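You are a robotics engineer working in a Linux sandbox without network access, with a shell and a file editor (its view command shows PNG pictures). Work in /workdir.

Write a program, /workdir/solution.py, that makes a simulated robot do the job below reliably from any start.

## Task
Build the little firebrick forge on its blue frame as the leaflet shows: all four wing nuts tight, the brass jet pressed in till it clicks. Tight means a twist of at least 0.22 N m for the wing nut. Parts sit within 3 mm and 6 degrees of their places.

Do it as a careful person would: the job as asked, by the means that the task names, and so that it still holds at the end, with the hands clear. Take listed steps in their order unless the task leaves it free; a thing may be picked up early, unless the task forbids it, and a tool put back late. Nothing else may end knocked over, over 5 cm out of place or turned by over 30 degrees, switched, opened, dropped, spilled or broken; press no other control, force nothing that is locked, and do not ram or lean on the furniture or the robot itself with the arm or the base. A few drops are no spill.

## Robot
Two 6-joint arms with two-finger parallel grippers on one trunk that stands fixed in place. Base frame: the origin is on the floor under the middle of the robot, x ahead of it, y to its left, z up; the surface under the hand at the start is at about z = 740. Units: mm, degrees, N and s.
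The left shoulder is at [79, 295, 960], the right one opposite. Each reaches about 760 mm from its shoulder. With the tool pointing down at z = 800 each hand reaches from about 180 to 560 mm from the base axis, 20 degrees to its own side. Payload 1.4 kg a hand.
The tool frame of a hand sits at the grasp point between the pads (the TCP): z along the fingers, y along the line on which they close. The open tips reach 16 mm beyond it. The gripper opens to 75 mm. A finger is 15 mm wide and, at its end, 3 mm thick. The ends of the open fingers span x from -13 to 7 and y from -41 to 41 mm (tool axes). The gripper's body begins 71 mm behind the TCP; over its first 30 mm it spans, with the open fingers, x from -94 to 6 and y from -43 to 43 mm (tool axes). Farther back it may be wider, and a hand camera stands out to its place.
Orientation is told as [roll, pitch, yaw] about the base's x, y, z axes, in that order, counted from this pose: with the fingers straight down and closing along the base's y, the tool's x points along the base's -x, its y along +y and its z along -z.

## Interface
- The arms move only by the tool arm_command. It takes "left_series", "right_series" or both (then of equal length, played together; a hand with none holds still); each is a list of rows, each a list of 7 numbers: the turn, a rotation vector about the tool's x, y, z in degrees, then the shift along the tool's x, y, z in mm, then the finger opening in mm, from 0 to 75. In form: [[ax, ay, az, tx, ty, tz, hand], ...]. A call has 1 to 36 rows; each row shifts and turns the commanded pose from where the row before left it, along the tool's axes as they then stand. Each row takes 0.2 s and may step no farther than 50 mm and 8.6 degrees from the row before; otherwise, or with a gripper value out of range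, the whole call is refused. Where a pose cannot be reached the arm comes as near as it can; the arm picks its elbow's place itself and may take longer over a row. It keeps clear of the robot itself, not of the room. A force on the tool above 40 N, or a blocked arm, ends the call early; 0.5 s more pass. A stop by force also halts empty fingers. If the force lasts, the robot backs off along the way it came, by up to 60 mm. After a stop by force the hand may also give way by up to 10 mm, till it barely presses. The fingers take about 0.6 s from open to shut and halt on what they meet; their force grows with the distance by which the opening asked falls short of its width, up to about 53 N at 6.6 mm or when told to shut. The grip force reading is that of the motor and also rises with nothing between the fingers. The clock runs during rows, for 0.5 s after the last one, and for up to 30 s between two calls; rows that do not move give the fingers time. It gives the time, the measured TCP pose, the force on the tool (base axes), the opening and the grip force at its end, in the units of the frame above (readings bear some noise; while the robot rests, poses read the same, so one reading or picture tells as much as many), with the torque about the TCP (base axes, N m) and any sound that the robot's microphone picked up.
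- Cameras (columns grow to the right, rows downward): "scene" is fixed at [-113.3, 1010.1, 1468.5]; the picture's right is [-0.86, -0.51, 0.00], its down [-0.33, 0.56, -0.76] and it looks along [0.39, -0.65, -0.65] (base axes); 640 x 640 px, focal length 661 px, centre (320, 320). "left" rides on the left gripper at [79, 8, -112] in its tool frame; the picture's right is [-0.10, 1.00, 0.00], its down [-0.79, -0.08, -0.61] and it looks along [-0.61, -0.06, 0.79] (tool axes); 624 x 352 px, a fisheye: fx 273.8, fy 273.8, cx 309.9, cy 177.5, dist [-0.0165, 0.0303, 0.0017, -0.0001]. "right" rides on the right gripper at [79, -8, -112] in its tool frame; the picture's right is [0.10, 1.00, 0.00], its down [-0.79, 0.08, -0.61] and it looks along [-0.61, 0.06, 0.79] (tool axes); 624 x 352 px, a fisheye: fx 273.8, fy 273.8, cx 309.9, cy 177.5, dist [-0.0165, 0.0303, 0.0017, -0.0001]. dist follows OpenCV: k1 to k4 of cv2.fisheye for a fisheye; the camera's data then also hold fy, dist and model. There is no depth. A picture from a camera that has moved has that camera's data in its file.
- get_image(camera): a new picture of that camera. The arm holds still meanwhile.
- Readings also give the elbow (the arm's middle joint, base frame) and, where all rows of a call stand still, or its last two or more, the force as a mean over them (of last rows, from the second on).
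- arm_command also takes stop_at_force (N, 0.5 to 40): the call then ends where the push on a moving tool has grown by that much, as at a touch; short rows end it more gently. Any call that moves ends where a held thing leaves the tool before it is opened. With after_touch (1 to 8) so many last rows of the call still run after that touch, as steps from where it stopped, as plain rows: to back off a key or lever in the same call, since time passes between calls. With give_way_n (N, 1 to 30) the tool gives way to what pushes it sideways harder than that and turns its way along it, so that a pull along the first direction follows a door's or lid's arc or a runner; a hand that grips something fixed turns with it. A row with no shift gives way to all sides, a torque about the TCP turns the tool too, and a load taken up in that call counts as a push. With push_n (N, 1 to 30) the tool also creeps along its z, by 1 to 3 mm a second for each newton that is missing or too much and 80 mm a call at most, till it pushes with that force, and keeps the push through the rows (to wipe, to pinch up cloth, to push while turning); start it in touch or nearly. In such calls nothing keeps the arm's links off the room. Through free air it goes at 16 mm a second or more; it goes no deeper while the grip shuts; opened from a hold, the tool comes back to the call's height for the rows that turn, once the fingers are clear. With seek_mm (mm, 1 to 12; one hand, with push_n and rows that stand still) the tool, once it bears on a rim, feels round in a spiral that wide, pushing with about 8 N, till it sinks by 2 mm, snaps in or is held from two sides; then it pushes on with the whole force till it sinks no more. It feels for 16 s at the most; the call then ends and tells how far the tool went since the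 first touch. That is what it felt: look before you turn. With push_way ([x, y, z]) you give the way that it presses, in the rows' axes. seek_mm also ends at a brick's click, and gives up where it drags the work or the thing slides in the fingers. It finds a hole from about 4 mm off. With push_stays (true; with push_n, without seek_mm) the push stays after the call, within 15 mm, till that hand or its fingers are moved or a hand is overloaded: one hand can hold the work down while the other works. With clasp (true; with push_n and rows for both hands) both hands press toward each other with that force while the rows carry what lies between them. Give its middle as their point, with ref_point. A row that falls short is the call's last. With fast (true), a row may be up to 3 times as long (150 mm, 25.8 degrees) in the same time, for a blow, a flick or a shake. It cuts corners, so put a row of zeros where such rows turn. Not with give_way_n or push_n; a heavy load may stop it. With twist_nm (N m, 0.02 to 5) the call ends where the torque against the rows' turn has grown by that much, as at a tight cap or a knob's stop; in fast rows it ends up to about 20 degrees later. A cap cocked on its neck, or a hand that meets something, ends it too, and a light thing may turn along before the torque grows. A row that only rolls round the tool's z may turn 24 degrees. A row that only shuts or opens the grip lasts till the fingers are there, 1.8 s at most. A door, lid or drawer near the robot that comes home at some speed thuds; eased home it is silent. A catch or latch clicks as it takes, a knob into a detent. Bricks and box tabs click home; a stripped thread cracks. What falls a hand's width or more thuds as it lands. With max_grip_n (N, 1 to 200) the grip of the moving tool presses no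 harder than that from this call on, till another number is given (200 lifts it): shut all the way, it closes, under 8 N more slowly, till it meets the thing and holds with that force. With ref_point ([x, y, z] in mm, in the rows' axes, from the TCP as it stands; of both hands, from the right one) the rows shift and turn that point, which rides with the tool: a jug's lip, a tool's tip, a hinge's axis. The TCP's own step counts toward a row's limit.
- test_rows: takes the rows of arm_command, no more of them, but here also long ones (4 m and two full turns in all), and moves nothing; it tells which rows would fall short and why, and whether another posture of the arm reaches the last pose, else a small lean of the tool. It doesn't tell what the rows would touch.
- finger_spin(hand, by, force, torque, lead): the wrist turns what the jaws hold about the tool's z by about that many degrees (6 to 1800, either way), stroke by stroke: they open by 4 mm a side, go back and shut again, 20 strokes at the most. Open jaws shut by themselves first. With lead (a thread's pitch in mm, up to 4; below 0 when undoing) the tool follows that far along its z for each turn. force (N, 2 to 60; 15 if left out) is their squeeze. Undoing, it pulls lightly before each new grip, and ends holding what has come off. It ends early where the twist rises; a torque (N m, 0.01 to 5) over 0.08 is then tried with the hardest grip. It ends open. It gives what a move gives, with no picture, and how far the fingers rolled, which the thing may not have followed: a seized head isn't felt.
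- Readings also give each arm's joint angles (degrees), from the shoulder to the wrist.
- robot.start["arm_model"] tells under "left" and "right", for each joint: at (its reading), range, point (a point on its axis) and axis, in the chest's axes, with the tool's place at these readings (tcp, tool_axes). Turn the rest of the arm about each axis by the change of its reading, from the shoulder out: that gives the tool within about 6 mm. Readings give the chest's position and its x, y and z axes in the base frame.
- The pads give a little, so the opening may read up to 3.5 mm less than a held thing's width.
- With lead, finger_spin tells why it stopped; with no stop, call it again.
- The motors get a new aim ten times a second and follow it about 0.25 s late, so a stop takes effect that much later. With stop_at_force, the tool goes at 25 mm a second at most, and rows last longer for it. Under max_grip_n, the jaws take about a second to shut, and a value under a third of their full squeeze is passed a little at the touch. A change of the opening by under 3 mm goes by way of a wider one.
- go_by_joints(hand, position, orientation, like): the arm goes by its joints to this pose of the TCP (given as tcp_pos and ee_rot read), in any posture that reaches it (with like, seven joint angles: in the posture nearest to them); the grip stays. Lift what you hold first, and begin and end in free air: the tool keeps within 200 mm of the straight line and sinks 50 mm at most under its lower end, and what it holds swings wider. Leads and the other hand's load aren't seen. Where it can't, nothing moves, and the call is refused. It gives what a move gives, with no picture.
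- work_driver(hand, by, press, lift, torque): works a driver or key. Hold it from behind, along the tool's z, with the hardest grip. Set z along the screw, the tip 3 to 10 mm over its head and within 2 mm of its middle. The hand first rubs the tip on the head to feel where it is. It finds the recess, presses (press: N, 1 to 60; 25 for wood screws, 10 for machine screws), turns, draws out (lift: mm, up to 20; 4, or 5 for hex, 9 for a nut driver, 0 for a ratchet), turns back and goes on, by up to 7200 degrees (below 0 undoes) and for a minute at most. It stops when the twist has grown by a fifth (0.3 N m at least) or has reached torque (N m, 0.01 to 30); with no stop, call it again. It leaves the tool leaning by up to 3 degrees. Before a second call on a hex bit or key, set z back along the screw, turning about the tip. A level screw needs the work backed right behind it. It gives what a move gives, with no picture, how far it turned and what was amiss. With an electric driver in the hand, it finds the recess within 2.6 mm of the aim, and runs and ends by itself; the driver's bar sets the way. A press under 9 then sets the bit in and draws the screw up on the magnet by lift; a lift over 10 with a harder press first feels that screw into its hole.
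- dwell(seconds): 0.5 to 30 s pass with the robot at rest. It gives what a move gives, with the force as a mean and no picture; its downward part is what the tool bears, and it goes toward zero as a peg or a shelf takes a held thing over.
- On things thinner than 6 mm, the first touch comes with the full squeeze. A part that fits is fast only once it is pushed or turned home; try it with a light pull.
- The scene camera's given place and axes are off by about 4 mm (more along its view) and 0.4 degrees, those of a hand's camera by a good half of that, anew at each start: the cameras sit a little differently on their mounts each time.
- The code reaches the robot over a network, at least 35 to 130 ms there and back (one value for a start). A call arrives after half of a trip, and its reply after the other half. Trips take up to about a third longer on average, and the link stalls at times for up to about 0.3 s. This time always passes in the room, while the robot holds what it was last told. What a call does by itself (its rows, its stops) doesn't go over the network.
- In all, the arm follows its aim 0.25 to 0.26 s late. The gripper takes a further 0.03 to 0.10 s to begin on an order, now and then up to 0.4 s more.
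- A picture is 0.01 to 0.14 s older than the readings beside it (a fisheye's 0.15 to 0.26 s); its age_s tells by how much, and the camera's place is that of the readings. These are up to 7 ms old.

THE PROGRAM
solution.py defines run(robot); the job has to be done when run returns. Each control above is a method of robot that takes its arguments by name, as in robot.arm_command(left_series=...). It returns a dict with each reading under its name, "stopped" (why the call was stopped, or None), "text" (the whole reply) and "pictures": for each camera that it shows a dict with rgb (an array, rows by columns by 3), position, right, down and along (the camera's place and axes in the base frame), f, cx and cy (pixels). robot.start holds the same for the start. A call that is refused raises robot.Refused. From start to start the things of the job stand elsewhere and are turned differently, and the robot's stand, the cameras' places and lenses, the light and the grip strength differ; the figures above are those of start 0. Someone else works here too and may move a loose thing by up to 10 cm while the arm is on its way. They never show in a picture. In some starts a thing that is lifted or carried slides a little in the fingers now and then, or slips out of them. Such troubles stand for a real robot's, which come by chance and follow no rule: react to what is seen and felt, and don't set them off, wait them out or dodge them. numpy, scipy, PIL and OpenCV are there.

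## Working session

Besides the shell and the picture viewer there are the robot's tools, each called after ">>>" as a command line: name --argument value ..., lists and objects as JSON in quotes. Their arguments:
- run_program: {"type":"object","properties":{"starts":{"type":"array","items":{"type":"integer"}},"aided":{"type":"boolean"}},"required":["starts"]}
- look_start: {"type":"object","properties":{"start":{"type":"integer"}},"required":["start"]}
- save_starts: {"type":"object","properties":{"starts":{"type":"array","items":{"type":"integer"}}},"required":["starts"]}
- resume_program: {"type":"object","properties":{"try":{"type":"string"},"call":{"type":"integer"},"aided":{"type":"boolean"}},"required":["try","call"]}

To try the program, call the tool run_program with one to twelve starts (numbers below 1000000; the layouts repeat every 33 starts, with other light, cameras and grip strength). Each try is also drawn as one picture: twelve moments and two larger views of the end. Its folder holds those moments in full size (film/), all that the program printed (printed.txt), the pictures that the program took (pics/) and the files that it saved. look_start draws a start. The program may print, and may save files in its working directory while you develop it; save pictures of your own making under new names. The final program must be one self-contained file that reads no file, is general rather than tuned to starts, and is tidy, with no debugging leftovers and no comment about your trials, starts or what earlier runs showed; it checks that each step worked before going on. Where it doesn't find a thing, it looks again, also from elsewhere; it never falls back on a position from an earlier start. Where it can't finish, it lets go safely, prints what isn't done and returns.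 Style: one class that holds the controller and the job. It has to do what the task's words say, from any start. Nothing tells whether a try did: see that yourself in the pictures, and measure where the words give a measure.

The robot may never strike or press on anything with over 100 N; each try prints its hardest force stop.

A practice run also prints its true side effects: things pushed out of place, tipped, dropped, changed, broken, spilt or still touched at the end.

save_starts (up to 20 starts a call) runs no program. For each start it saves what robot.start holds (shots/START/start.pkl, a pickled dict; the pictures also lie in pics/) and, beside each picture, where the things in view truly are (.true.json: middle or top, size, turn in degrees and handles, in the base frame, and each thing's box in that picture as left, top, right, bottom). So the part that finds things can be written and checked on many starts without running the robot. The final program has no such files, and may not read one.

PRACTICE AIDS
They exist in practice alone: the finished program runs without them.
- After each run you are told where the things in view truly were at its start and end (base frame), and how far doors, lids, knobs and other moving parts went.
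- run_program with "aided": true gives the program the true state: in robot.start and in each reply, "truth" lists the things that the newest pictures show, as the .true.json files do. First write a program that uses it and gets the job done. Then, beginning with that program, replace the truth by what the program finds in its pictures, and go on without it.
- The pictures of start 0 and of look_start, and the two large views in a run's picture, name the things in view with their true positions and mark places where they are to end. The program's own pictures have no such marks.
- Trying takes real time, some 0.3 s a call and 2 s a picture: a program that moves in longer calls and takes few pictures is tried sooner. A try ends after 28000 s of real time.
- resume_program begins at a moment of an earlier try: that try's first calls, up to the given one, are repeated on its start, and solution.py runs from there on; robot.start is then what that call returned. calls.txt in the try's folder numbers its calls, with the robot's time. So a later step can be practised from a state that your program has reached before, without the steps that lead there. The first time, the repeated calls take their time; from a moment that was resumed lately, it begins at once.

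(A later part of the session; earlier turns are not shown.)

>>> run_program --starts '[330,335,336,339,340,344,346,349,350,353,360,361]'

```text
start 330: the program ran to its end; ended at 2378 s after 1324 calls; force stops 0; side effects: none; picture: runs/054_start330/film.png
truly, at the start (base frame, mm): forge frame middle [450.0, 185.0, 822.0], turned -97.0 degrees; flat firebrick middle [299.0, 342.0, 756.0], turned -4.0 degrees; flat firebrick middle [479.0, 352.0, 756.0], turned 2.0 degrees; flat firebrick middle [291.0, 456.0, 756.0], turned 0.0 degrees; flat firebrick middle [485.0, 437.0, 756.0], turned 1.0 degrees; flat firebrick middle [295.0, 641.0, 756.0], turned -37.0 degrees; bored firebrick middle [455.0, 597.0, 756.0], turned -53.0 degrees; long firebrick middle [470.0, 5.0, 768.0], turned -91.0 degrees; clamp bar middle [237.0, 178.0, 745.0], turned -102.0 degrees; long firebrick middle [658.0, -92.0, 768.0], turned -102.0 degrees; clamp bar middle [301.0, 168.0, 745.0], turned -89.0 degrees; short firebrick middle [666.0, 16.0, 768.0], turned 56.0 degrees; burner nozzle middle [234.0, -286.0, 763.0], turned 97.0 degrees; burner pipe middle [311.0, -144.0, 796.0], turned -88.0 degrees; air bell middle [275.0, -69.0, 765.0], turned -64.0 degrees; wing nut middle [513.0, 49.0, 749.0], turned -1.0 degrees
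truly, at the end (base frame, mm): forge frame middle [413.0, 41.0, 822.0], turned -89.0 degrees; flat firebrick middle [358.0, 40.0, 776.0], turned -90.0 degrees; flat firebrick middle [469.0, 43.0, 776.0], turned -90.0 degrees; flat firebrick middle [358.0, 41.0, 865.0], turned -90.0 degrees; flat firebrick middle [413.0, 42.0, 776.0], turned -90.0 degrees; flat firebrick middle [469.0, 42.0, 865.0], turned -89.0 degrees; bored firebrick middle [413.0, 41.0, 865.0], turned -90.0 degrees; long firebrick middle [414.0, 97.0, 820.0], turned -88.0 degrees; clamp bar middle [359.0, 42.0, 886.0], turned -90.0 degrees; long firebrick middle [415.0, -15.0, 820.0], turned -89.0 degrees; clamp bar middle [469.0, 43.0, 886.0], turned -90.0 degrees; burner nozzle middle [412.0, 42.0, 880.0], turned 172.0 degrees; burner pipe middle [412.0, 43.0, 925.0], turned -57.0 degrees; air bell middle [412.0, 43.0, 975.0], turned -77.0 degrees; wing nut middle [467.0, 123.0, 899.0], turned 41.0 degrees; wing nut middle [469.0, -40.0, 899.0], turned 117.0 degrees
setting the frame up: the frame did not get to its place
part 3, flat: the flat is not in the hand
part 6, short: the short brick has to be set again
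The forge is built: the bricks are seen 1.4, 0.4, 1.0, 0.4, 0.8, 0.3, 0.4, 0.2, 1.1 mm off their places, the nuts took 0.73, 0.78, 0.53, 0.71 N m, and the jet is home.

start 335: the program ran to its end; ended at 2147 s after 1264 calls; force stops 0; side effects: none; picture: runs/054_start335/film.png
truly, at the start (base frame, mm): forge frame middle [480.0, 174.0, 822.0], turned 91.0 degrees; flat firebrick middle [292.0, 355.0, 756.0], turned 4.0 degrees; flat firebrick middle [512.0, 352.0, 756.0], turned 178.0 degrees; flat firebrick middle [303.0, 452.0, 756.0], turned -3.0 degrees; flat firebrick middle [516.0, 445.0, 756.0], turned 14.0 degrees; flat firebrick middle [300.0, 597.0, 756.0], turned 52.0 degrees; bored firebrick middle [468.0, 628.0, 756.0], turned -139.0 degrees; long firebrick middle [464.0, 26.0, 768.0], turned -89.0 degrees; clamp bar middle [226.0, 182.0, 745.0], turned -93.0 degrees; long firebrick middle [485.0, -271.0, 768.0], turned -90.0 degrees; clamp bar middle [318.0, 173.0, 745.0], turned -85.0 degrees; short firebrick middle [621.0, 11.0, 768.0], turned 157.0 degrees; burner nozzle middle [549.0, -115.0, 763.0], turned -72.0 degrees; burner pipe middle [353.0, -142.0, 796.0], turned -76.0 degrees; air bell middle [413.0, -49.0, 765.0], turned -52.0 degrees; wing nut middle [224.0, -208.0, 749.0], turned 15.0 degrees
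truly, at the end (base frame, mm): forge frame middle [395.0, 26.0, 822.0], turned 91.0 degrees; flat firebrick middle [339.0, 26.0, 865.0], turned -89.0 degrees; flat firebrick middle [397.0, 27.0, 776.0], turned 91.0 degrees; flat firebrick middle [451.0, 28.0, 865.0], turned -89.0 degrees; flat firebrick middle [340.0, 26.0, 776.0], turned -89.0 degrees; flat firebrick middle [452.0, 27.0, 776.0], turned -89.0 degrees; bored firebrick middle [395.0, 27.0, 865.0], turned 91.0 degrees; long firebrick middle [393.0, 81.0, 820.0], turned -89.0 degrees; clamp bar middle [340.0, 24.0, 886.0], turned 91.0 degrees; long firebrick middle [396.0, -29.0, 820.0], turned -88.0 degrees; clamp bar middle [450.0, 28.0, 886.0], turned -89.0 degrees; short firebrick middle [332.0, 23.0, 820.0], turned 92.0 degrees; burner nozzle middle [394.0, 26.0, 880.0], turned -40.0 degrees; burner pipe middle [394.0, 26.0, 925.0], turned -51.0 degrees; air bell middle [395.0, 26.0, 975.0], turned -40.0 degrees; wing nut middle [448.0, 109.0, 900.0], turned 123.0 degrees
part 7, flat: the flat is not in the hand
part 10, bar: the bar is not in the hand
part 12, nut: the nut is not where it was
The forge is built: the bricks are seen 1.6, 1.3, 1.0, 1.9, 1.0, 1.6, 0.2, 0.4, 1.1 mm off their places, the nuts took 0.51, 0.52, 0.59, 0.57 N m, and the jet is home.

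start 336: the program ran to its end; ended at 2000 s after 1146 calls; force stops 0; side effects: none; picture: runs/054_start336/film.png
truly, at the start (base frame, mm): forge frame middle [485.0, -1.0, 822.0], turned -87.0 degrees; flat firebrick middle [297.0, 172.0, 756.0], turned 18.0 degrees; flat firebrick middle [499.0, 200.0, 756.0], turned 7.0 degrees; flat firebrick middle [306.0, 272.0, 756.0], turned 4.0 degrees; flat firebrick middle [483.0, 294.0, 756.0], turned -3.0 degrees; flat firebrick middle [363.0, 465.0, 756.0], turned 120.0 degrees; bored firebrick middle [508.0, 451.0, 756.0], turned -124.0 degrees; long firebrick middle [529.0, -143.0, 768.0], turned 91.0 degrees; clamp bar middle [353.0, 8.0, 745.0], turned -94.0 degrees; long firebrick middle [486.0, -293.0, 768.0], turned -179.0 degrees; clamp bar middle [270.0, -58.0, 745.0], turned -96.0 degrees; short firebrick middle [554.0, -379.0, 768.0], turned 104.0 degrees; burner nozzle middle [621.0, -241.0, 763.0], turned -177.0 degrees; burner pipe middle [306.0, -307.0, 796.0], turned -100.0 degrees; air bell middle [416.0, -297.0, 765.0], turned -90.0 degrees; wing nut middle [398.0, -395.0, 749.0], turned -97.0 degrees
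truly, at the end (base frame, mm): forge frame middle [395.0, 11.0, 822.0], turned -88.0 degrees; flat firebrick middle [338.0, 10.0, 865.0], turned -90.0 degrees; flat firebrick middle [394.0, 11.0, 776.0], turned -90.0 degrees; flat firebrick middle [339.0, 9.0, 776.0], turned -89.0 degrees; flat firebrick middle [451.0, 12.0, 776.0], turned -89.0 degrees; flat firebrick middle [451.0, 12.0, 865.0], turned -88.0 degrees; bored firebrick middle [394.0, 9.0, 865.0], turned 91.0 degrees; long firebrick middle [397.0, -46.0, 820.0], turned 91.0 degrees; clamp bar middle [340.0, 9.0, 886.0], turned -89.0 degrees; long firebrick middle [392.0, 68.0, 820.0], turned -88.0 degrees; clamp bar middle [450.0, 12.0, 886.0], turned -89.0 degrees; burner nozzle middle [394.0, 9.0, 880.0], turned -130.0 degrees; burner pipe middle [394.0, 9.0, 925.0], turned -69.0 degrees; air bell middle [394.0, 8.0, 975.0], turned -59.0 degrees; wing nut middle [338.0, 91.0, 899.0], turned -14.0 degrees; wing nut middle [452.0, -69.0, 899.0], turned -17.0 degrees
part 2, flat: the flat is not where it was
The forge is built: the bricks are seen 0.6, 1.1, 0.1, 0.8, 1.9, 1.4, 0.8, 1.5, 1.2 mm off their places, the nuts took 0.56, 0.50, 0.59, 0.51 N m, and the jet is home.

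start 339: the program ran to its end; ended at 2145 s after 1161 calls; force stops 0; side effects: none; picture: runs/054_start339/film.png
truly, at the start (base frame, mm): forge frame middle [451.0, 1.0, 822.0], turned -79.0 degrees; flat firebrick middle [291.0, 186.0, 756.0], turned -3.0 degrees; flat firebrick middle [490.0, 171.0, 756.0], turned -2.0 degrees; flat firebrick middle [301.0, 264.0, 756.0], turned 2.0 degrees; flat firebrick middle [504.0, 285.0, 756.0], turned 0.0 degrees; flat firebrick middle [300.0, 412.0, 756.0], turned 169.0 degrees; bored firebrick middle [476.0, 367.0, 756.0], turned 9.0 degrees; long firebrick middle [470.0, -145.0, 768.0], turned -91.0 degrees; clamp bar middle [233.0, -34.0, 745.0], turned -88.0 degrees; long firebrick middle [504.0, -231.0, 768.0], turned -87.0 degrees; clamp bar middle [298.0, 41.0, 745.0], turned -86.0 degrees; short firebrick middle [653.0, -301.0, 768.0], turned -179.0 degrees; burner nozzle middle [264.0, -398.0, 763.0], turned -7.0 degrees; burner pipe middle [324.0, -298.0, 796.0], turned -111.0 degrees; air bell middle [468.0, -413.0, 765.0], turned 94.0 degrees; wing nut middle [308.0, -142.0, 749.0], turned 107.0 degrees
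truly, at the end (base frame, mm): forge frame middle [420.0, 3.0, 822.0], turned -89.0 degrees; flat firebrick middle [364.0, 2.0, 865.0], turned -91.0 degrees; flat firebrick middle [419.0, 4.0, 776.0], turned -91.0 degrees; flat firebrick middle [364.0, 2.0, 776.0], turned -91.0 degrees; flat firebrick middle [475.0, 4.0, 776.0], turned -90.0 degrees; flat firebrick middle [475.0, 3.0, 865.0], turned 90.0 degrees; bored firebrick middle [420.0, 4.0, 865.0], turned -90.0 degrees; long firebrick middle [420.0, -53.0, 820.0], turned -91.0 degrees; clamp bar middle [475.0, 4.0, 886.0], turned -90.0 degrees; long firebrick middle [420.0, 60.0, 820.0], turned -90.0 degrees; clamp bar middle [366.0, 3.0, 886.0], turned -90.0 degrees; burner nozzle middle [420.0, 4.0, 880.0], turned 124.0 degrees; burner pipe middle [420.0, 4.0, 925.0], turned -58.0 degrees; air bell middle [421.0, 4.0, 975.0], turned 165.0 degrees; wing nut middle [474.0, 85.0, 899.0], turned 38.0 degrees; wing nut middle [476.0, -78.0, 899.0], turned 124.0 degrees
part 12, nut: the nut jams on its way down
part 15, nut: the nut is not where it was
The forge is built: the bricks are seen 0.5, 0.9, 0.3, 1.2, 1.1, 0.1, 0.6, 1.0, 0.8 mm off their places, the nuts took 1.12, 1.29, 0.56, 0.55 N m, and the jet is home.

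start 340: the program ran to its end; ended at 2294 s after 1347 calls; force stops 0; side effects: none; picture: runs/054_start340/film.png
truly, at the start (base frame, mm): forge frame middle [524.0, 179.0, 822.0], turned -92.0 degrees; flat firebrick middle [411.0, 328.0, 756.0], turned -3.0 degrees; flat firebrick middle [591.0, 341.0, 756.0], turned 10.0 degrees; flat firebrick middle [401.0, 421.0, 756.0], turned 1.0 degrees; flat firebrick middle [590.0, 451.0, 756.0], turned -11.0 degrees; flat firebrick middle [426.0, 582.0, 756.0], turned -116.0 degrees; bored firebrick middle [566.0, 587.0, 756.0], turned 90.0 degrees; long firebrick middle [757.0, -182.0, 768.0], turned 75.0 degrees; clamp bar middle [328.0, 162.0, 745.0], turned -77.0 degrees; long firebrick middle [677.0, -43.0, 768.0], turned -34.0 degrees; clamp bar middle [393.0, 156.0, 745.0], turned -90.0 degrees; short firebrick middle [404.0, -274.0, 768.0], turned -108.0 degrees; burner nozzle middle [464.0, 11.0, 763.0], turned -144.0 degrees; burner pipe middle [386.0, -172.0, 796.0], turned -85.0 degrees; air bell middle [550.0, -344.0, 765.0], turned 14.0 degrees; wing nut middle [526.0, 1.0, 749.0], turned 24.0 degrees
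truly, at the end (base frame, mm): forge frame middle [392.0, 56.0, 822.0], turned -89.0 degrees; flat firebrick middle [448.0, 59.0, 776.0], turned -89.0 degrees; flat firebrick middle [391.0, 56.0, 776.0], turned -90.0 degrees; flat firebrick middle [336.0, 55.0, 776.0], turned -90.0 degrees; flat firebrick middle [337.0, 54.0, 865.0], turned -89.0 degrees; flat firebrick middle [448.0, 57.0, 865.0], turned 92.0 degrees; bored firebrick middle [392.0, 57.0, 865.0], turned -89.0 degrees; long firebrick middle [389.0, 112.0, 820.0], turned 92.0 degrees; clamp bar middle [447.0, 58.0, 886.0], turned -89.0 degrees; long firebrick middle [394.0, -1.0, 820.0], turned -88.0 degrees; clamp bar middle [338.0, 56.0, 886.0], turned -89.0 degrees; burner nozzle middle [391.0, 56.0, 880.0], turned -136.0 degrees; burner pipe middle [391.0, 56.0, 925.0], turned -54.0 degrees; air bell middle [391.0, 56.0, 975.0], turned 63.0 degrees; wing nut middle [445.0, 139.0, 899.0], turned -75.0 degrees; wing nut middle [339.0, -27.0, 899.0], turned -124.0 degrees
The forge is built: the bricks are seen 1.4, 1.7, 0.8, 0.8, 1.5, 1.8, 0.8, 1.1, 0.5 mm off their places, the nuts took 0.55, 0.54, 0.53, 0.60 N m, and the jet is home.

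start 344: the program ran to its end; ended at 1974 s after 1089 calls; force stops 0; side effects: none; picture: runs/054_start344/film.png
truly, at the start (base frame, mm): forge frame middle [433.0, 135.0, 822.0], turned -89.0 degrees; flat firebrick middle [316.0, 295.0, 756.0], turned 5.0 degrees; flat firebrick middle [519.0, 289.0, 756.0], turned 11.0 degrees; flat firebrick middle [301.0, 388.0, 756.0], turned -1.0 degrees; flat firebrick middle [493.0, 392.0, 756.0], turned -7.0 degrees; flat firebrick middle [251.0, 525.0, 756.0], turned -53.0 degrees; bored firebrick middle [509.0, 519.0, 756.0], turned 153.0 degrees; long firebrick middle [595.0, -74.0, 768.0], turned 32.0 degrees; clamp bar middle [239.0, 102.0, 745.0], turned 90.0 degrees; long firebrick middle [418.0, -88.0, 768.0], turned 46.0 degrees; clamp bar middle [308.0, 145.0, 745.0], turned -92.0 degrees; short firebrick middle [724.0, -140.0, 768.0], turned 54.0 degrees; burner nozzle middle [253.0, -307.0, 763.0], turned 54.0 degrees; burner pipe middle [352.0, -213.0, 796.0], turned -87.0 degrees; air bell middle [439.0, -378.0, 765.0], turned 63.0 degrees; wing nut middle [278.0, -49.0, 749.0], turned -32.0 degrees
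truly, at the end (base frame, mm): forge frame middle [414.0, 14.0, 822.0], turned -89.0 degrees; flat firebrick middle [469.0, 15.0, 776.0], turned -90.0 degrees; flat firebrick middle [414.0, 14.0, 776.0], turned -90.0 degrees; flat firebrick middle [358.0, 12.0, 865.0], turned -90.0 degrees; flat firebrick middle [359.0, 12.0, 776.0], turned -90.0 degrees; flat firebrick middle [469.0, 15.0, 865.0], turned 90.0 degrees; bored firebrick middle [413.0, 13.0, 865.0], turned 90.0 degrees; long firebrick middle [413.0, -42.0, 820.0], turned 90.0 degrees; clamp bar middle [469.0, 15.0, 886.0], turned 90.0 degrees; long firebrick middle [413.0, 70.0, 820.0], turned 91.0 degrees; clamp bar middle [359.0, 14.0, 886.0], turned -89.0 degrees; burner nozzle middle [413.0, 13.0, 880.0], turned 27.0 degrees; burner pipe middle [413.0, 13.0, 925.0], turned -58.0 degrees; air bell middle [413.0, 13.0, 975.0], turned 113.0 degrees; wing nut middle [360.0, -68.0, 899.0], turned -146.0 degrees; wing nut middle [358.0, 95.0, 899.0], turned -139.0 degrees
The forge is built: the bricks are seen 0.1, 0.6, 1.5, 1.3, 1.0, 0.4, 0.9, 2.1, 0.3 mm off their places, the nuts took 0.54, 0.61, 0.50, 0.58 N m, and the jet is home.

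start 346: the program ran to its end; ended at 2005 s after 1171 calls; force stops 0; side effects: none; picture: runs/054_start346/film.png
truly, at the start (base frame, mm): forge frame middle [478.0, 192.0, 822.0], turned -172.0 degrees; flat firebrick middle [297.0, 351.0, 756.0], turned -1.0 degrees; flat firebrick middle [484.0, 356.0, 756.0], turned 2.0 degrees; flat firebrick middle [301.0, 452.0, 756.0], turned 0.0 degrees; flat firebrick middle [482.0, 451.0, 756.0], turned -2.0 degrees; flat firebrick middle [300.0, 529.0, 756.0], turned 1.0 degrees; bored firebrick middle [374.0, 648.0, 756.0], turned 167.0 degrees; long firebrick middle [574.0, -5.0, 768.0], turned -93.0 degrees; clamp bar middle [229.0, 127.0, 745.0], turned -83.0 degrees; long firebrick middle [622.0, -221.0, 768.0], turned 9.0 degrees; clamp bar middle [324.0, 189.0, 745.0], turned -93.0 degrees; short firebrick middle [397.0, 18.0, 768.0], turned -151.0 degrees; burner nozzle middle [295.0, 44.0, 763.0], turned -162.0 degrees; burner pipe middle [303.0, -148.0, 796.0], turned -94.0 degrees; air bell middle [387.0, -93.0, 765.0], turned 32.0 degrees; wing nut middle [254.0, -54.0, 749.0], turned -81.0 degrees
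truly, at the end (base frame, mm): forge frame middle [364.0, 39.0, 822.0], turned -179.0 degrees; flat firebrick middle [364.0, 95.0, 776.0], turned 1.0 degrees; flat firebrick middle [366.0, -17.0, 776.0], turned 1.0 degrees; flat firebrick middle [364.0, 94.0, 865.0], turned 1.0 degrees; flat firebrick middle [366.0, -18.0, 865.0], turned 2.0 degrees; flat firebrick middle [365.0, 39.0, 776.0], turned 1.0 degrees; bored firebrick middle [364.0, 39.0, 865.0], turned -179.0 degrees; long firebrick middle [420.0, 39.0, 820.0], turned -179.0 degrees; clamp bar middle [364.0, 93.0, 886.0], turned -179.0 degrees; long firebrick middle [308.0, 36.0, 820.0], turned -179.0 degrees; clamp bar middle [366.0, -17.0, 886.0], turned -179.0 degrees; short firebrick middle [364.0, -25.0, 820.0], turned -179.0 degrees; burner nozzle middle [363.0, 38.0, 880.0], turned -176.0 degrees; burner pipe middle [363.0, 38.0, 925.0], turned -79.0 degrees; air bell middle [363.0, 38.0, 975.0], turned -4.0 degrees; wing nut middle [282.0, 93.0, 899.0], turned -54.0 degrees
part 10, bar: the bar is not in the hand
The forge is built: the bricks are seen 0.6, 2.1, 0.9, 0.4, 0.4, 1.0, 1.3, 1.1, 0.1 mm off their places, the nuts took 0.55, 0.53, 0.55, 0.95 N m, and the jet is home.

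start 349: the program ran to its end; ended at 2196 s after 1313 calls; force stops 0; side effects: none; picture: runs/054_start349/film.png
truly, at the start (base frame, mm): forge frame middle [446.0, 73.0, 822.0], turned 104.0 degrees; flat firebrick middle [293.0, 240.0, 756.0], turned 0.0 degrees; flat firebrick middle [492.0, 243.0, 756.0], turned -5.0 degrees; flat firebrick middle [293.0, 314.0, 756.0], turned -178.0 degrees; flat firebrick middle [467.0, 369.0, 756.0], turned -138.0 degrees; flat firebrick middle [312.0, 463.0, 756.0], turned -85.0 degrees; bored firebrick middle [455.0, 541.0, 756.0], turned -1.0 degrees; long firebrick middle [562.0, -86.0, 768.0], turned -89.0 degrees; clamp bar middle [217.0, 97.0, 745.0], turned -87.0 degrees; long firebrick middle [430.0, -156.0, 768.0], turned -85.0 degrees; clamp bar middle [287.0, 64.0, 745.0], turned -85.0 degrees; short firebrick middle [596.0, -241.0, 768.0], turned 132.0 degrees; burner nozzle middle [475.0, -229.0, 763.0], turned -91.0 degrees; burner pipe middle [316.0, -238.0, 796.0], turned -85.0 degrees; air bell middle [313.0, -422.0, 765.0], turned -155.0 degrees; wing nut middle [268.0, -75.0, 749.0], turned 3.0 degrees
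truly, at the end (base frame, mm): forge frame middle [394.0, 40.0, 822.0], turned 91.0 degrees; flat firebrick middle [338.0, 39.0, 865.0], turned -90.0 degrees; flat firebrick middle [338.0, 40.0, 776.0], turned -89.0 degrees; flat firebrick middle [449.0, 42.0, 865.0], turned 90.0 degrees; flat firebrick middle [394.0, 41.0, 776.0], turned 91.0 degrees; flat firebrick middle [449.0, 40.0, 776.0], turned 91.0 degrees; bored firebrick middle [393.0, 39.0, 865.0], turned -90.0 degrees; long firebrick middle [394.0, -17.0, 820.0], turned -88.0 degrees; clamp bar middle [338.0, 38.0, 886.0], turned -89.0 degrees; long firebrick middle [393.0, 97.0, 820.0], turned -89.0 degrees; clamp bar middle [448.0, 42.0, 886.0], turned -89.0 degrees; short firebrick middle [330.0, 37.0, 820.0], turned -89.0 degrees; burner nozzle middle [393.0, 39.0, 880.0], turned -38.0 degrees; burner pipe middle [393.0, 39.0, 925.0], turned -50.0 degrees; air bell middle [393.0, 39.0, 975.0], turned -66.0 degrees; wing nut middle [448.0, 122.0, 899.0], turned -142.0 degrees
setting the frame up: the bar is not where it was
part 8, bored: the bored is not in the hand
part 9, flat: the flat is not in the hand
The forge is built: the bricks are seen 1.2, 1.3, 1.3, 0.3, 0.9, 2.0, 1.5, 1.0, 0.5 mm off their places, the nuts took 0.57, 0.64, 0.59, 0.59 N m, and the jet is home.

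start 350: the program ran to its end; ended at 3136 s after 2051 calls; force stops 0; side effects: none; picture: runs/054_start350/film.png
truly, at the start (base frame, mm): forge frame middle [529.0, -31.0, 822.0], turned 146.0 degrees; flat firebrick middle [323.0, 157.0, 756.0], turned 3.0 degrees; flat firebrick middle [554.0, 160.0, 756.0], turned 3.0 degrees; flat firebrick middle [358.0, 253.0, 756.0], turned -8.0 degrees; flat firebrick middle [535.0, 239.0, 756.0], turned -3.0 degrees; flat firebrick middle [368.0, 375.0, 756.0], turned -7.0 degrees; bored firebrick middle [542.0, 394.0, 756.0], turned -92.0 degrees; long firebrick middle [488.0, -196.0, 768.0], turned -89.0 degrees; clamp bar middle [295.0, -89.0, 745.0], turned -77.0 degrees; long firebrick middle [517.0, -291.0, 768.0], turned -67.0 degrees; clamp bar middle [356.0, -100.0, 745.0], turned -90.0 degrees; short firebrick middle [409.0, -535.0, 768.0], turned -31.0 degrees; burner nozzle middle [654.0, -241.0, 763.0], turned 138.0 degrees; burner pipe middle [367.0, -313.0, 796.0], turned -97.0 degrees; air bell middle [562.0, -526.0, 765.0], turned -130.0 degrees; wing nut middle [513.0, -380.0, 749.0], turned 58.0 degrees
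truly, at the end (base frame, mm): forge frame middle [368.0, -19.0, 822.0], turned 169.0 degrees; flat firebrick middle [379.0, 36.0, 865.0], turned -11.0 degrees; flat firebrick middle [360.0, -73.0, 865.0], turned -11.0 degrees; flat firebrick middle [358.0, -72.0, 776.0], turned -10.0 degrees; flat firebrick middle [368.0, -17.0, 776.0], turned -10.0 degrees; flat firebrick middle [379.0, 37.0, 776.0], turned -10.0 degrees; bored firebrick middle [367.0, -19.0, 865.0], turned 169.0 degrees; long firebrick middle [315.0, -7.0, 820.0], turned -11.0 degrees; clamp bar middle [380.0, 35.0, 886.0], turned -11.0 degrees; long firebrick middle [423.0, -28.0, 820.0], turned -10.0 degrees; clamp bar middle [359.0, -73.0, 886.0], turned -11.0 degrees; short firebrick middle [356.0, -80.0, 820.0], turned -11.0 degrees; burner nozzle middle [364.0, -20.0, 880.0], turned 169.0 degrees; burner pipe middle [434.0, -208.0, 751.0], turned -142.0 degrees; air bell middle [395.0, -226.0, 765.0], turned -70.0 degrees; wing nut middle [299.0, 51.0, 899.0], turned 31.0 degrees
part 5, long: the long brick has to be set again
part 12, nut: the nut is not where it was
part 18, bell: the hand does not get down to the bell
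part 18, bell: the bell does not go into its place
part 18, bell: the bell does not go into its place
part 18, bell: the bell does not go into its place
part 18, bell: the bell does not go into its place
part 18, bell: the bell does not go into its place
part 18, bell: the bell does not go into its place
part 18, bell: the bell does not go into its place
Not done: part 18, bell, and all after it.

start 353: the program ran to its end; ended at 2114 s after 1258 calls; force stops 0; side effects: none; picture: runs/054_start353/film.png
truly, at the start (base frame, mm): forge frame middle [507.0, -14.0, 822.0], turned 80.0 degrees; flat firebrick middle [332.0, 207.0, 756.0], turned -50.0 degrees; flat firebrick middle [534.0, 152.0, 756.0], turned 6.0 degrees; flat firebrick middle [341.0, 456.0, 756.0], turned 175.0 degrees; flat firebrick middle [531.0, 235.0, 756.0], turned -2.0 degrees; flat firebrick middle [348.0, 329.0, 756.0], turned -3.0 degrees; bored firebrick middle [559.0, 362.0, 756.0], turned 105.0 degrees; long firebrick middle [542.0, -184.0, 768.0], turned 85.0 degrees; clamp bar middle [275.0, -53.0, 745.0], turned -96.0 degrees; long firebrick middle [480.0, -271.0, 768.0], turned -98.0 degrees; clamp bar middle [337.0, 14.0, 745.0], turned -95.0 degrees; short firebrick middle [572.0, -426.0, 768.0], turned -12.0 degrees; burner nozzle middle [749.0, -217.0, 763.0], turned -87.0 degrees; burner pipe middle [419.0, -370.0, 796.0], turned -104.0 degrees; air bell middle [537.0, -495.0, 765.0], turned -175.0 degrees; wing nut middle [294.0, -372.0, 749.0], turned 6.0 degrees
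truly, at the end (base frame, mm): forge frame middle [392.0, -9.0, 822.0], turned 89.0 degrees; flat firebrick middle [446.0, -10.0, 865.0], turned -91.0 degrees; flat firebrick middle [448.0, -11.0, 776.0], turned -90.0 degrees; flat firebrick middle [334.0, -9.0, 865.0], turned 88.0 degrees; flat firebrick middle [336.0, -7.0, 776.0], turned -91.0 degrees; flat firebrick middle [392.0, -8.0, 776.0], turned -90.0 degrees; bored firebrick middle [391.0, -10.0, 865.0], turned 89.0 degrees; long firebrick middle [391.0, -65.0, 820.0], turned 89.0 degrees; clamp bar middle [447.0, -11.0, 886.0], turned -92.0 degrees; long firebrick middle [393.0, 47.0, 820.0], turned -91.0 degrees; clamp bar middle [336.0, -9.0, 886.0], turned -91.0 degrees; short firebrick middle [328.0, -10.0, 820.0], turned 89.0 degrees; burner nozzle middle [392.0, -9.0, 880.0], turned -42.0 degrees; burner pipe middle [392.0, -9.0, 925.0], turned -38.0 degrees; air bell middle [392.0, -9.0, 975.0], turned -109.0 degrees; wing nut middle [445.0, -91.0, 899.0], turned -19.0 degrees
setting the frame up: the nut is not where it was
setting the frame up: the nut is not where it was
setting the frame up: the nut is not in the hand
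setting the frame up: the nut is not where it was
The forge is built: the bricks are seen 1.8, 1.3, 1.3, 0.4, 0.1, 3.1, 0.2, 0.7, 1.3 mm off their places, the nuts took 0.58, 0.64, 0.55, 0.52 N m, and the jet is home.

start 360: the program ran to its end; ended at 1938 s after 1138 calls; force stops 0; side effects: none; picture: runs/054_start360/film.png
truly, at the start (base frame, mm): forge frame middle [469.0, 147.0, 822.0], turned -84.0 degrees; flat firebrick middle [281.0, 311.0, 756.0], turned -1.0 degrees; flat firebrick middle [513.0, 308.0, 756.0], turned 1.0 degrees; flat firebrick middle [317.0, 393.0, 756.0], turned -7.0 degrees; flat firebrick middle [557.0, 404.0, 756.0], turned -171.0 degrees; flat firebrick middle [278.0, 536.0, 756.0], turned -138.0 degrees; bored firebrick middle [488.0, 529.0, 756.0], turned 12.0 degrees; long firebrick middle [583.0, -60.0, 768.0], turned 92.0 degrees; clamp bar middle [230.0, 99.0, 745.0], turned -94.0 degrees; long firebrick middle [565.0, -126.0, 768.0], turned -87.0 degrees; clamp bar middle [303.0, 81.0, 745.0], turned -87.0 degrees; short firebrick middle [620.0, 43.0, 768.0], turned -76.0 degrees; burner nozzle middle [392.0, -333.0, 763.0], turned 137.0 degrees; burner pipe middle [362.0, -256.0, 796.0], turned -109.0 degrees; air bell middle [426.0, -157.0, 765.0], turned -175.0 degrees; wing nut middle [454.0, -58.0, 749.0], turned -102.0 degrees
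truly, at the end (base frame, mm): forge frame middle [370.0, 65.0, 822.0], turned -88.0 degrees; flat firebrick middle [426.0, 67.0, 776.0], turned -88.0 degrees; flat firebrick middle [425.0, 67.0, 865.0], turned -89.0 degrees; flat firebrick middle [370.0, 66.0, 776.0], turned -89.0 degrees; flat firebrick middle [315.0, 63.0, 776.0], turned 91.0 degrees; flat firebrick middle [314.0, 64.0, 865.0], turned 91.0 degrees; bored firebrick middle [370.0, 66.0, 865.0], turned -89.0 degrees; long firebrick middle [368.0, 122.0, 820.0], turned 93.0 degrees; clamp bar middle [315.0, 63.0, 886.0], turned -89.0 degrees; long firebrick middle [372.0, 10.0, 820.0], turned -88.0 degrees; clamp bar middle [424.0, 68.0, 886.0], turned -88.0 degrees; burner nozzle middle [392.0, -333.0, 763.0], turned 137.0 degrees; burner pipe middle [362.0, -256.0, 796.0], turned -109.0 degrees; air bell middle [426.0, -157.0, 765.0], turned -175.0 degrees; wing nut middle [454.0, -58.0, 749.0], turned -102.0 degrees; wing nut middle [428.0, -14.0, 899.0], turned -71.0 degrees
part 1, flat: the flat is not where it was
part 1, flat: the flat is not in the hand
part 1, flat: the flat does not go into its place
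part 1, flat: the flat sits badly in the hand
part 2, flat: the flat is not in the hand
part 4, long: the long brick has to be set again
part 4, long: the long brick has to be set again
part 15, nut: the nut is not where it was
part 15, nut: the nut is not where it was
part 15, nut: the nut is not where it was
part 15, nut: the nut is not where it was
part 15, nut: the nut is not where it was
part 15, nut: the nut is not where it was
part 15, nut: the nut is not where it was
part 15, nut: the nut is not where it was
Not done: a flat seems to sit 5 mm off its place.
Not done: part 15, nut, and all after it.

start 361: the program ran to its end; ended at 2190 s after 1304 calls; force stops 0; side effects: none; picture: runs/054_start361/film.png
truly, at the start (base frame, mm): forge frame middle [440.0, 181.0, 822.0], turned -102.0 degrees; flat firebrick middle [317.0, 350.0, 756.0], turned 1.0 degrees; flat firebrick middle [525.0, 343.0, 756.0], turned 4.0 degrees; flat firebrick middle [383.0, 555.0, 756.0], turned 170.0 degrees; flat firebrick middle [554.0, 426.0, 756.0], turned 0.0 degrees; flat firebrick middle [246.0, 518.0, 756.0], turned 85.0 degrees; bored firebrick middle [591.0, 574.0, 756.0], turned 96.0 degrees; long firebrick middle [479.0, 22.0, 768.0], turned -93.0 degrees; clamp bar middle [204.0, 163.0, 745.0], turned -92.0 degrees; long firebrick middle [472.0, -260.0, 768.0], turned -39.0 degrees; clamp bar middle [266.0, 188.0, 745.0], turned -83.0 degrees; short firebrick middle [557.0, -61.0, 768.0], turned 115.0 degrees; burner nozzle middle [679.0, 28.0, 763.0], turned -57.0 degrees; burner pipe middle [310.0, -164.0, 796.0], turned -90.0 degrees; air bell middle [259.0, -237.0, 765.0], turned 44.0 degrees; wing nut middle [359.0, -31.0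, 749.0], turned 178.0 degrees
truly, at the end (base frame, mm): forge frame middle [388.0, 61.0, 822.0], turned -88.0 degrees; flat firebrick middle [387.0, 61.0, 776.0], turned -89.0 degrees; flat firebrick middle [444.0, 64.0, 776.0], turned -88.0 degrees; flat firebrick middle [333.0, 60.0, 865.0], turned 91.0 degrees; flat firebrick middle [332.0, 59.0, 776.0], turned -89.0 degrees; flat firebrick middle [444.0, 63.0, 865.0], turned -89.0 degrees; bored firebrick middle [388.0, 60.0, 865.0], turned -89.0 degrees; long firebrick middle [386.0, 117.0, 820.0], turned -88.0 degrees; clamp bar middle [443.0, 64.0, 886.0], turned -88.0 degrees; long firebrick middle [390.0, 6.0, 820.0], turned -88.0 degrees; clamp bar middle [334.0, 60.0, 886.0], turned -88.0 degrees; burner nozzle middle [387.0, 61.0, 880.0], turned -40.0 degrees; burner pipe middle [387.0, 61.0, 925.0], turned -64.0 degrees; air bell middle [387.0, 60.0, 975.0], turned 95.0 degrees; wing nut middle [336.0, -22.0, 899.0], turned 176.0 degrees; wing nut middle [330.0, 141.0, 900.0], turned -94.0 degrees
The forge is built: the bricks are seen 1.2, 1.6, 0.6, 0.3, 0.6, 0.4, 0.8, 0.8, 1.3 mm off their places, the nuts took 0.52, 0.82, 0.53, 0.53 N m, and the jet is home.
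```

```bash
cd /workdir; ls runs/054_start360/pics | grep png | tail -60 | tr '\n' ' '; echo; ls runs/054_start360 ; tail -130 runs/054_start360/calls.txt | awk '{printf "%s:%s ", $1, substr($4,1,2)}'; echo; cat tmp/mont.py; ls runs/054_start350/pics | grep -c png; cat runs/054_start360/pics/$(ls runs/054_start360/pics | grep json | tail -1)
```

```text
706_left.png 708_left.png 710_left.png 712_left.png 714_left.png 716_left.png 718_left.png 720_left.png 722_left.png 724_left.png 727_left.png 730_right.png 734_right.png 738_right.png 742_right.png 744_right.png 746_right.png 748_right.png 752_right.png 754_right.png 757_right.png 760_right.png 763_right.png 765_right.png 767_right.png 769_right.png 773_right.png 776_left.png 780_left.png 792_left.png 794_left.png 796_left.png 798_left.png 800_left.png 802_left.png 804_left.png 808_left.png 811_left.png 813_left.png 818_left.png 823_left.png 829_left.png 848_left.png 852_left.png 856_left.png 862_left.png 864_left.png 866_left.png 868_left.png 872_left.png 874_left.png 876_left.png 884_left.png 889_left.png 895_left.png 944_left.png 954_left.png 964_left.png 968_left.png 970_left.png 
calls.txt
film
film.png
pics
printed.txt
solution.py
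1009:ar 1010:ar 1011:ar 1012:ar 1013:ge 1014:ar 1015:ar 1016:ar 1017:ar 1018:ar 1019:ar 1020:ar 1021:ar 1022:ar 1023:ar 1024:ar 1025:ar 1026:ge 1027:ar 1028:ar 1029:ar 1030:ge 1031:go 1032:ar 1033:ge 1034:go 1035:ar 1036:ar 1037:ge 1038:ar 1039:ge 1040:go 1041:ar 1042:ge 1043:go 1044:ar 1045:ar 1046:ge 1047:ar 1048:ge 1049:ar 1050:ge 1051:ar 1052:ge 1053:ar 1054:ge 1055:go 1056:ar 1057:ge 1058:go 1059:ar 1060:ar 1061:ge 1062:ar 1063:ge 1064:ar 1065:ge 1066:ar 1067:ge 1068:ar 1069:ge 1070:go 1071:ar 1072:ge 1073:go 1074:ar 1075:ar 1076:ge 1077:ar 1078:ge 1079:ar 1080:ge 1081:ar 1082:ge 1083:ar 1084:ge 1085:go 1086:ar 1087:ge 1088:go 1089:ar 1090:ar 1091:ge 1092:ar 1093:go 1094:ge 1095:ar 1096:ge 1097:ar 1098:ge 1099:ar 1100:ge 1101:go 1102:ar 1103:ge 1104:go 1105:ar 1106:ar 1107:ge 1108:ar 1109:ge 1110:ar 1111:ge 1112:ar 1113:ge 1114:ar 1115:ge 1116:go 1117:ar 1118:ge 1119:go 1120:ar 1121:ar 1122:ge 1123:ar 1124:ge 1125:ar 1126:ge 1127:ar 1128:ge 1129:ar 1130:ge 1131:go 1132:ar 1133:ge 1134:go 1135:ar 1136:ar 1137:ge 1138:ar 
import sys, cv2, numpy as np
def mont(files, out, cols=3, scale=1.0, labels=None):
    ims=[cv2.imread(f) if isinstance(f,str) else f for f in files]
    if scale!=1: ims=[cv2.resize(i,None,fx=scale,fy=scale,interpolation=cv2.INTER_AREA if scale<1 else cv2.INTER_CUBIC) for i in ims]
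    h=max(i.shape[0] for i in ims); w=max(i.shape[1] for i in ims)
    rows=(len(ims)+cols-1)//cols
    M=np.zeros((rows*h,cols*w,3),np.uint8)
    for k,i in enumerate(ims):
        r,c=divmod(k,cols); M[r*h:r*h+i.shape[0],c*w:c*w+i.shape[1]]=i
        if labels: cv2.putText(M,str(labels[k]),(c*w+4,r*h+16),0,0.55,(0,255,255),2)
    cv2.imwrite(out,M)
if __name__=='__main__':
    mont(sys.argv[4:],sys.argv[1],int(sys.argv[2]),float(sys.argv[3]),labels=[f.split('/')[-1][:-4] if 'shots' not in f else f.split('/')[1] for f in sys.argv[4:]])
705
{"position": [341.8, 65.4, 985.3], "right": [0.7595, 0.648, 0.057], "down": [0.2474, -0.369, 0.8959], "along": [0.6016, -0.6663, -0.4406], "f": 273.8, "cx": 309.9, "cy": 177.5, "fy": 273.8, "dist": [-0.0165, 0.0303, 0.0017, -0.0001], "model": "fisheye", "age_s": 0.233}
```

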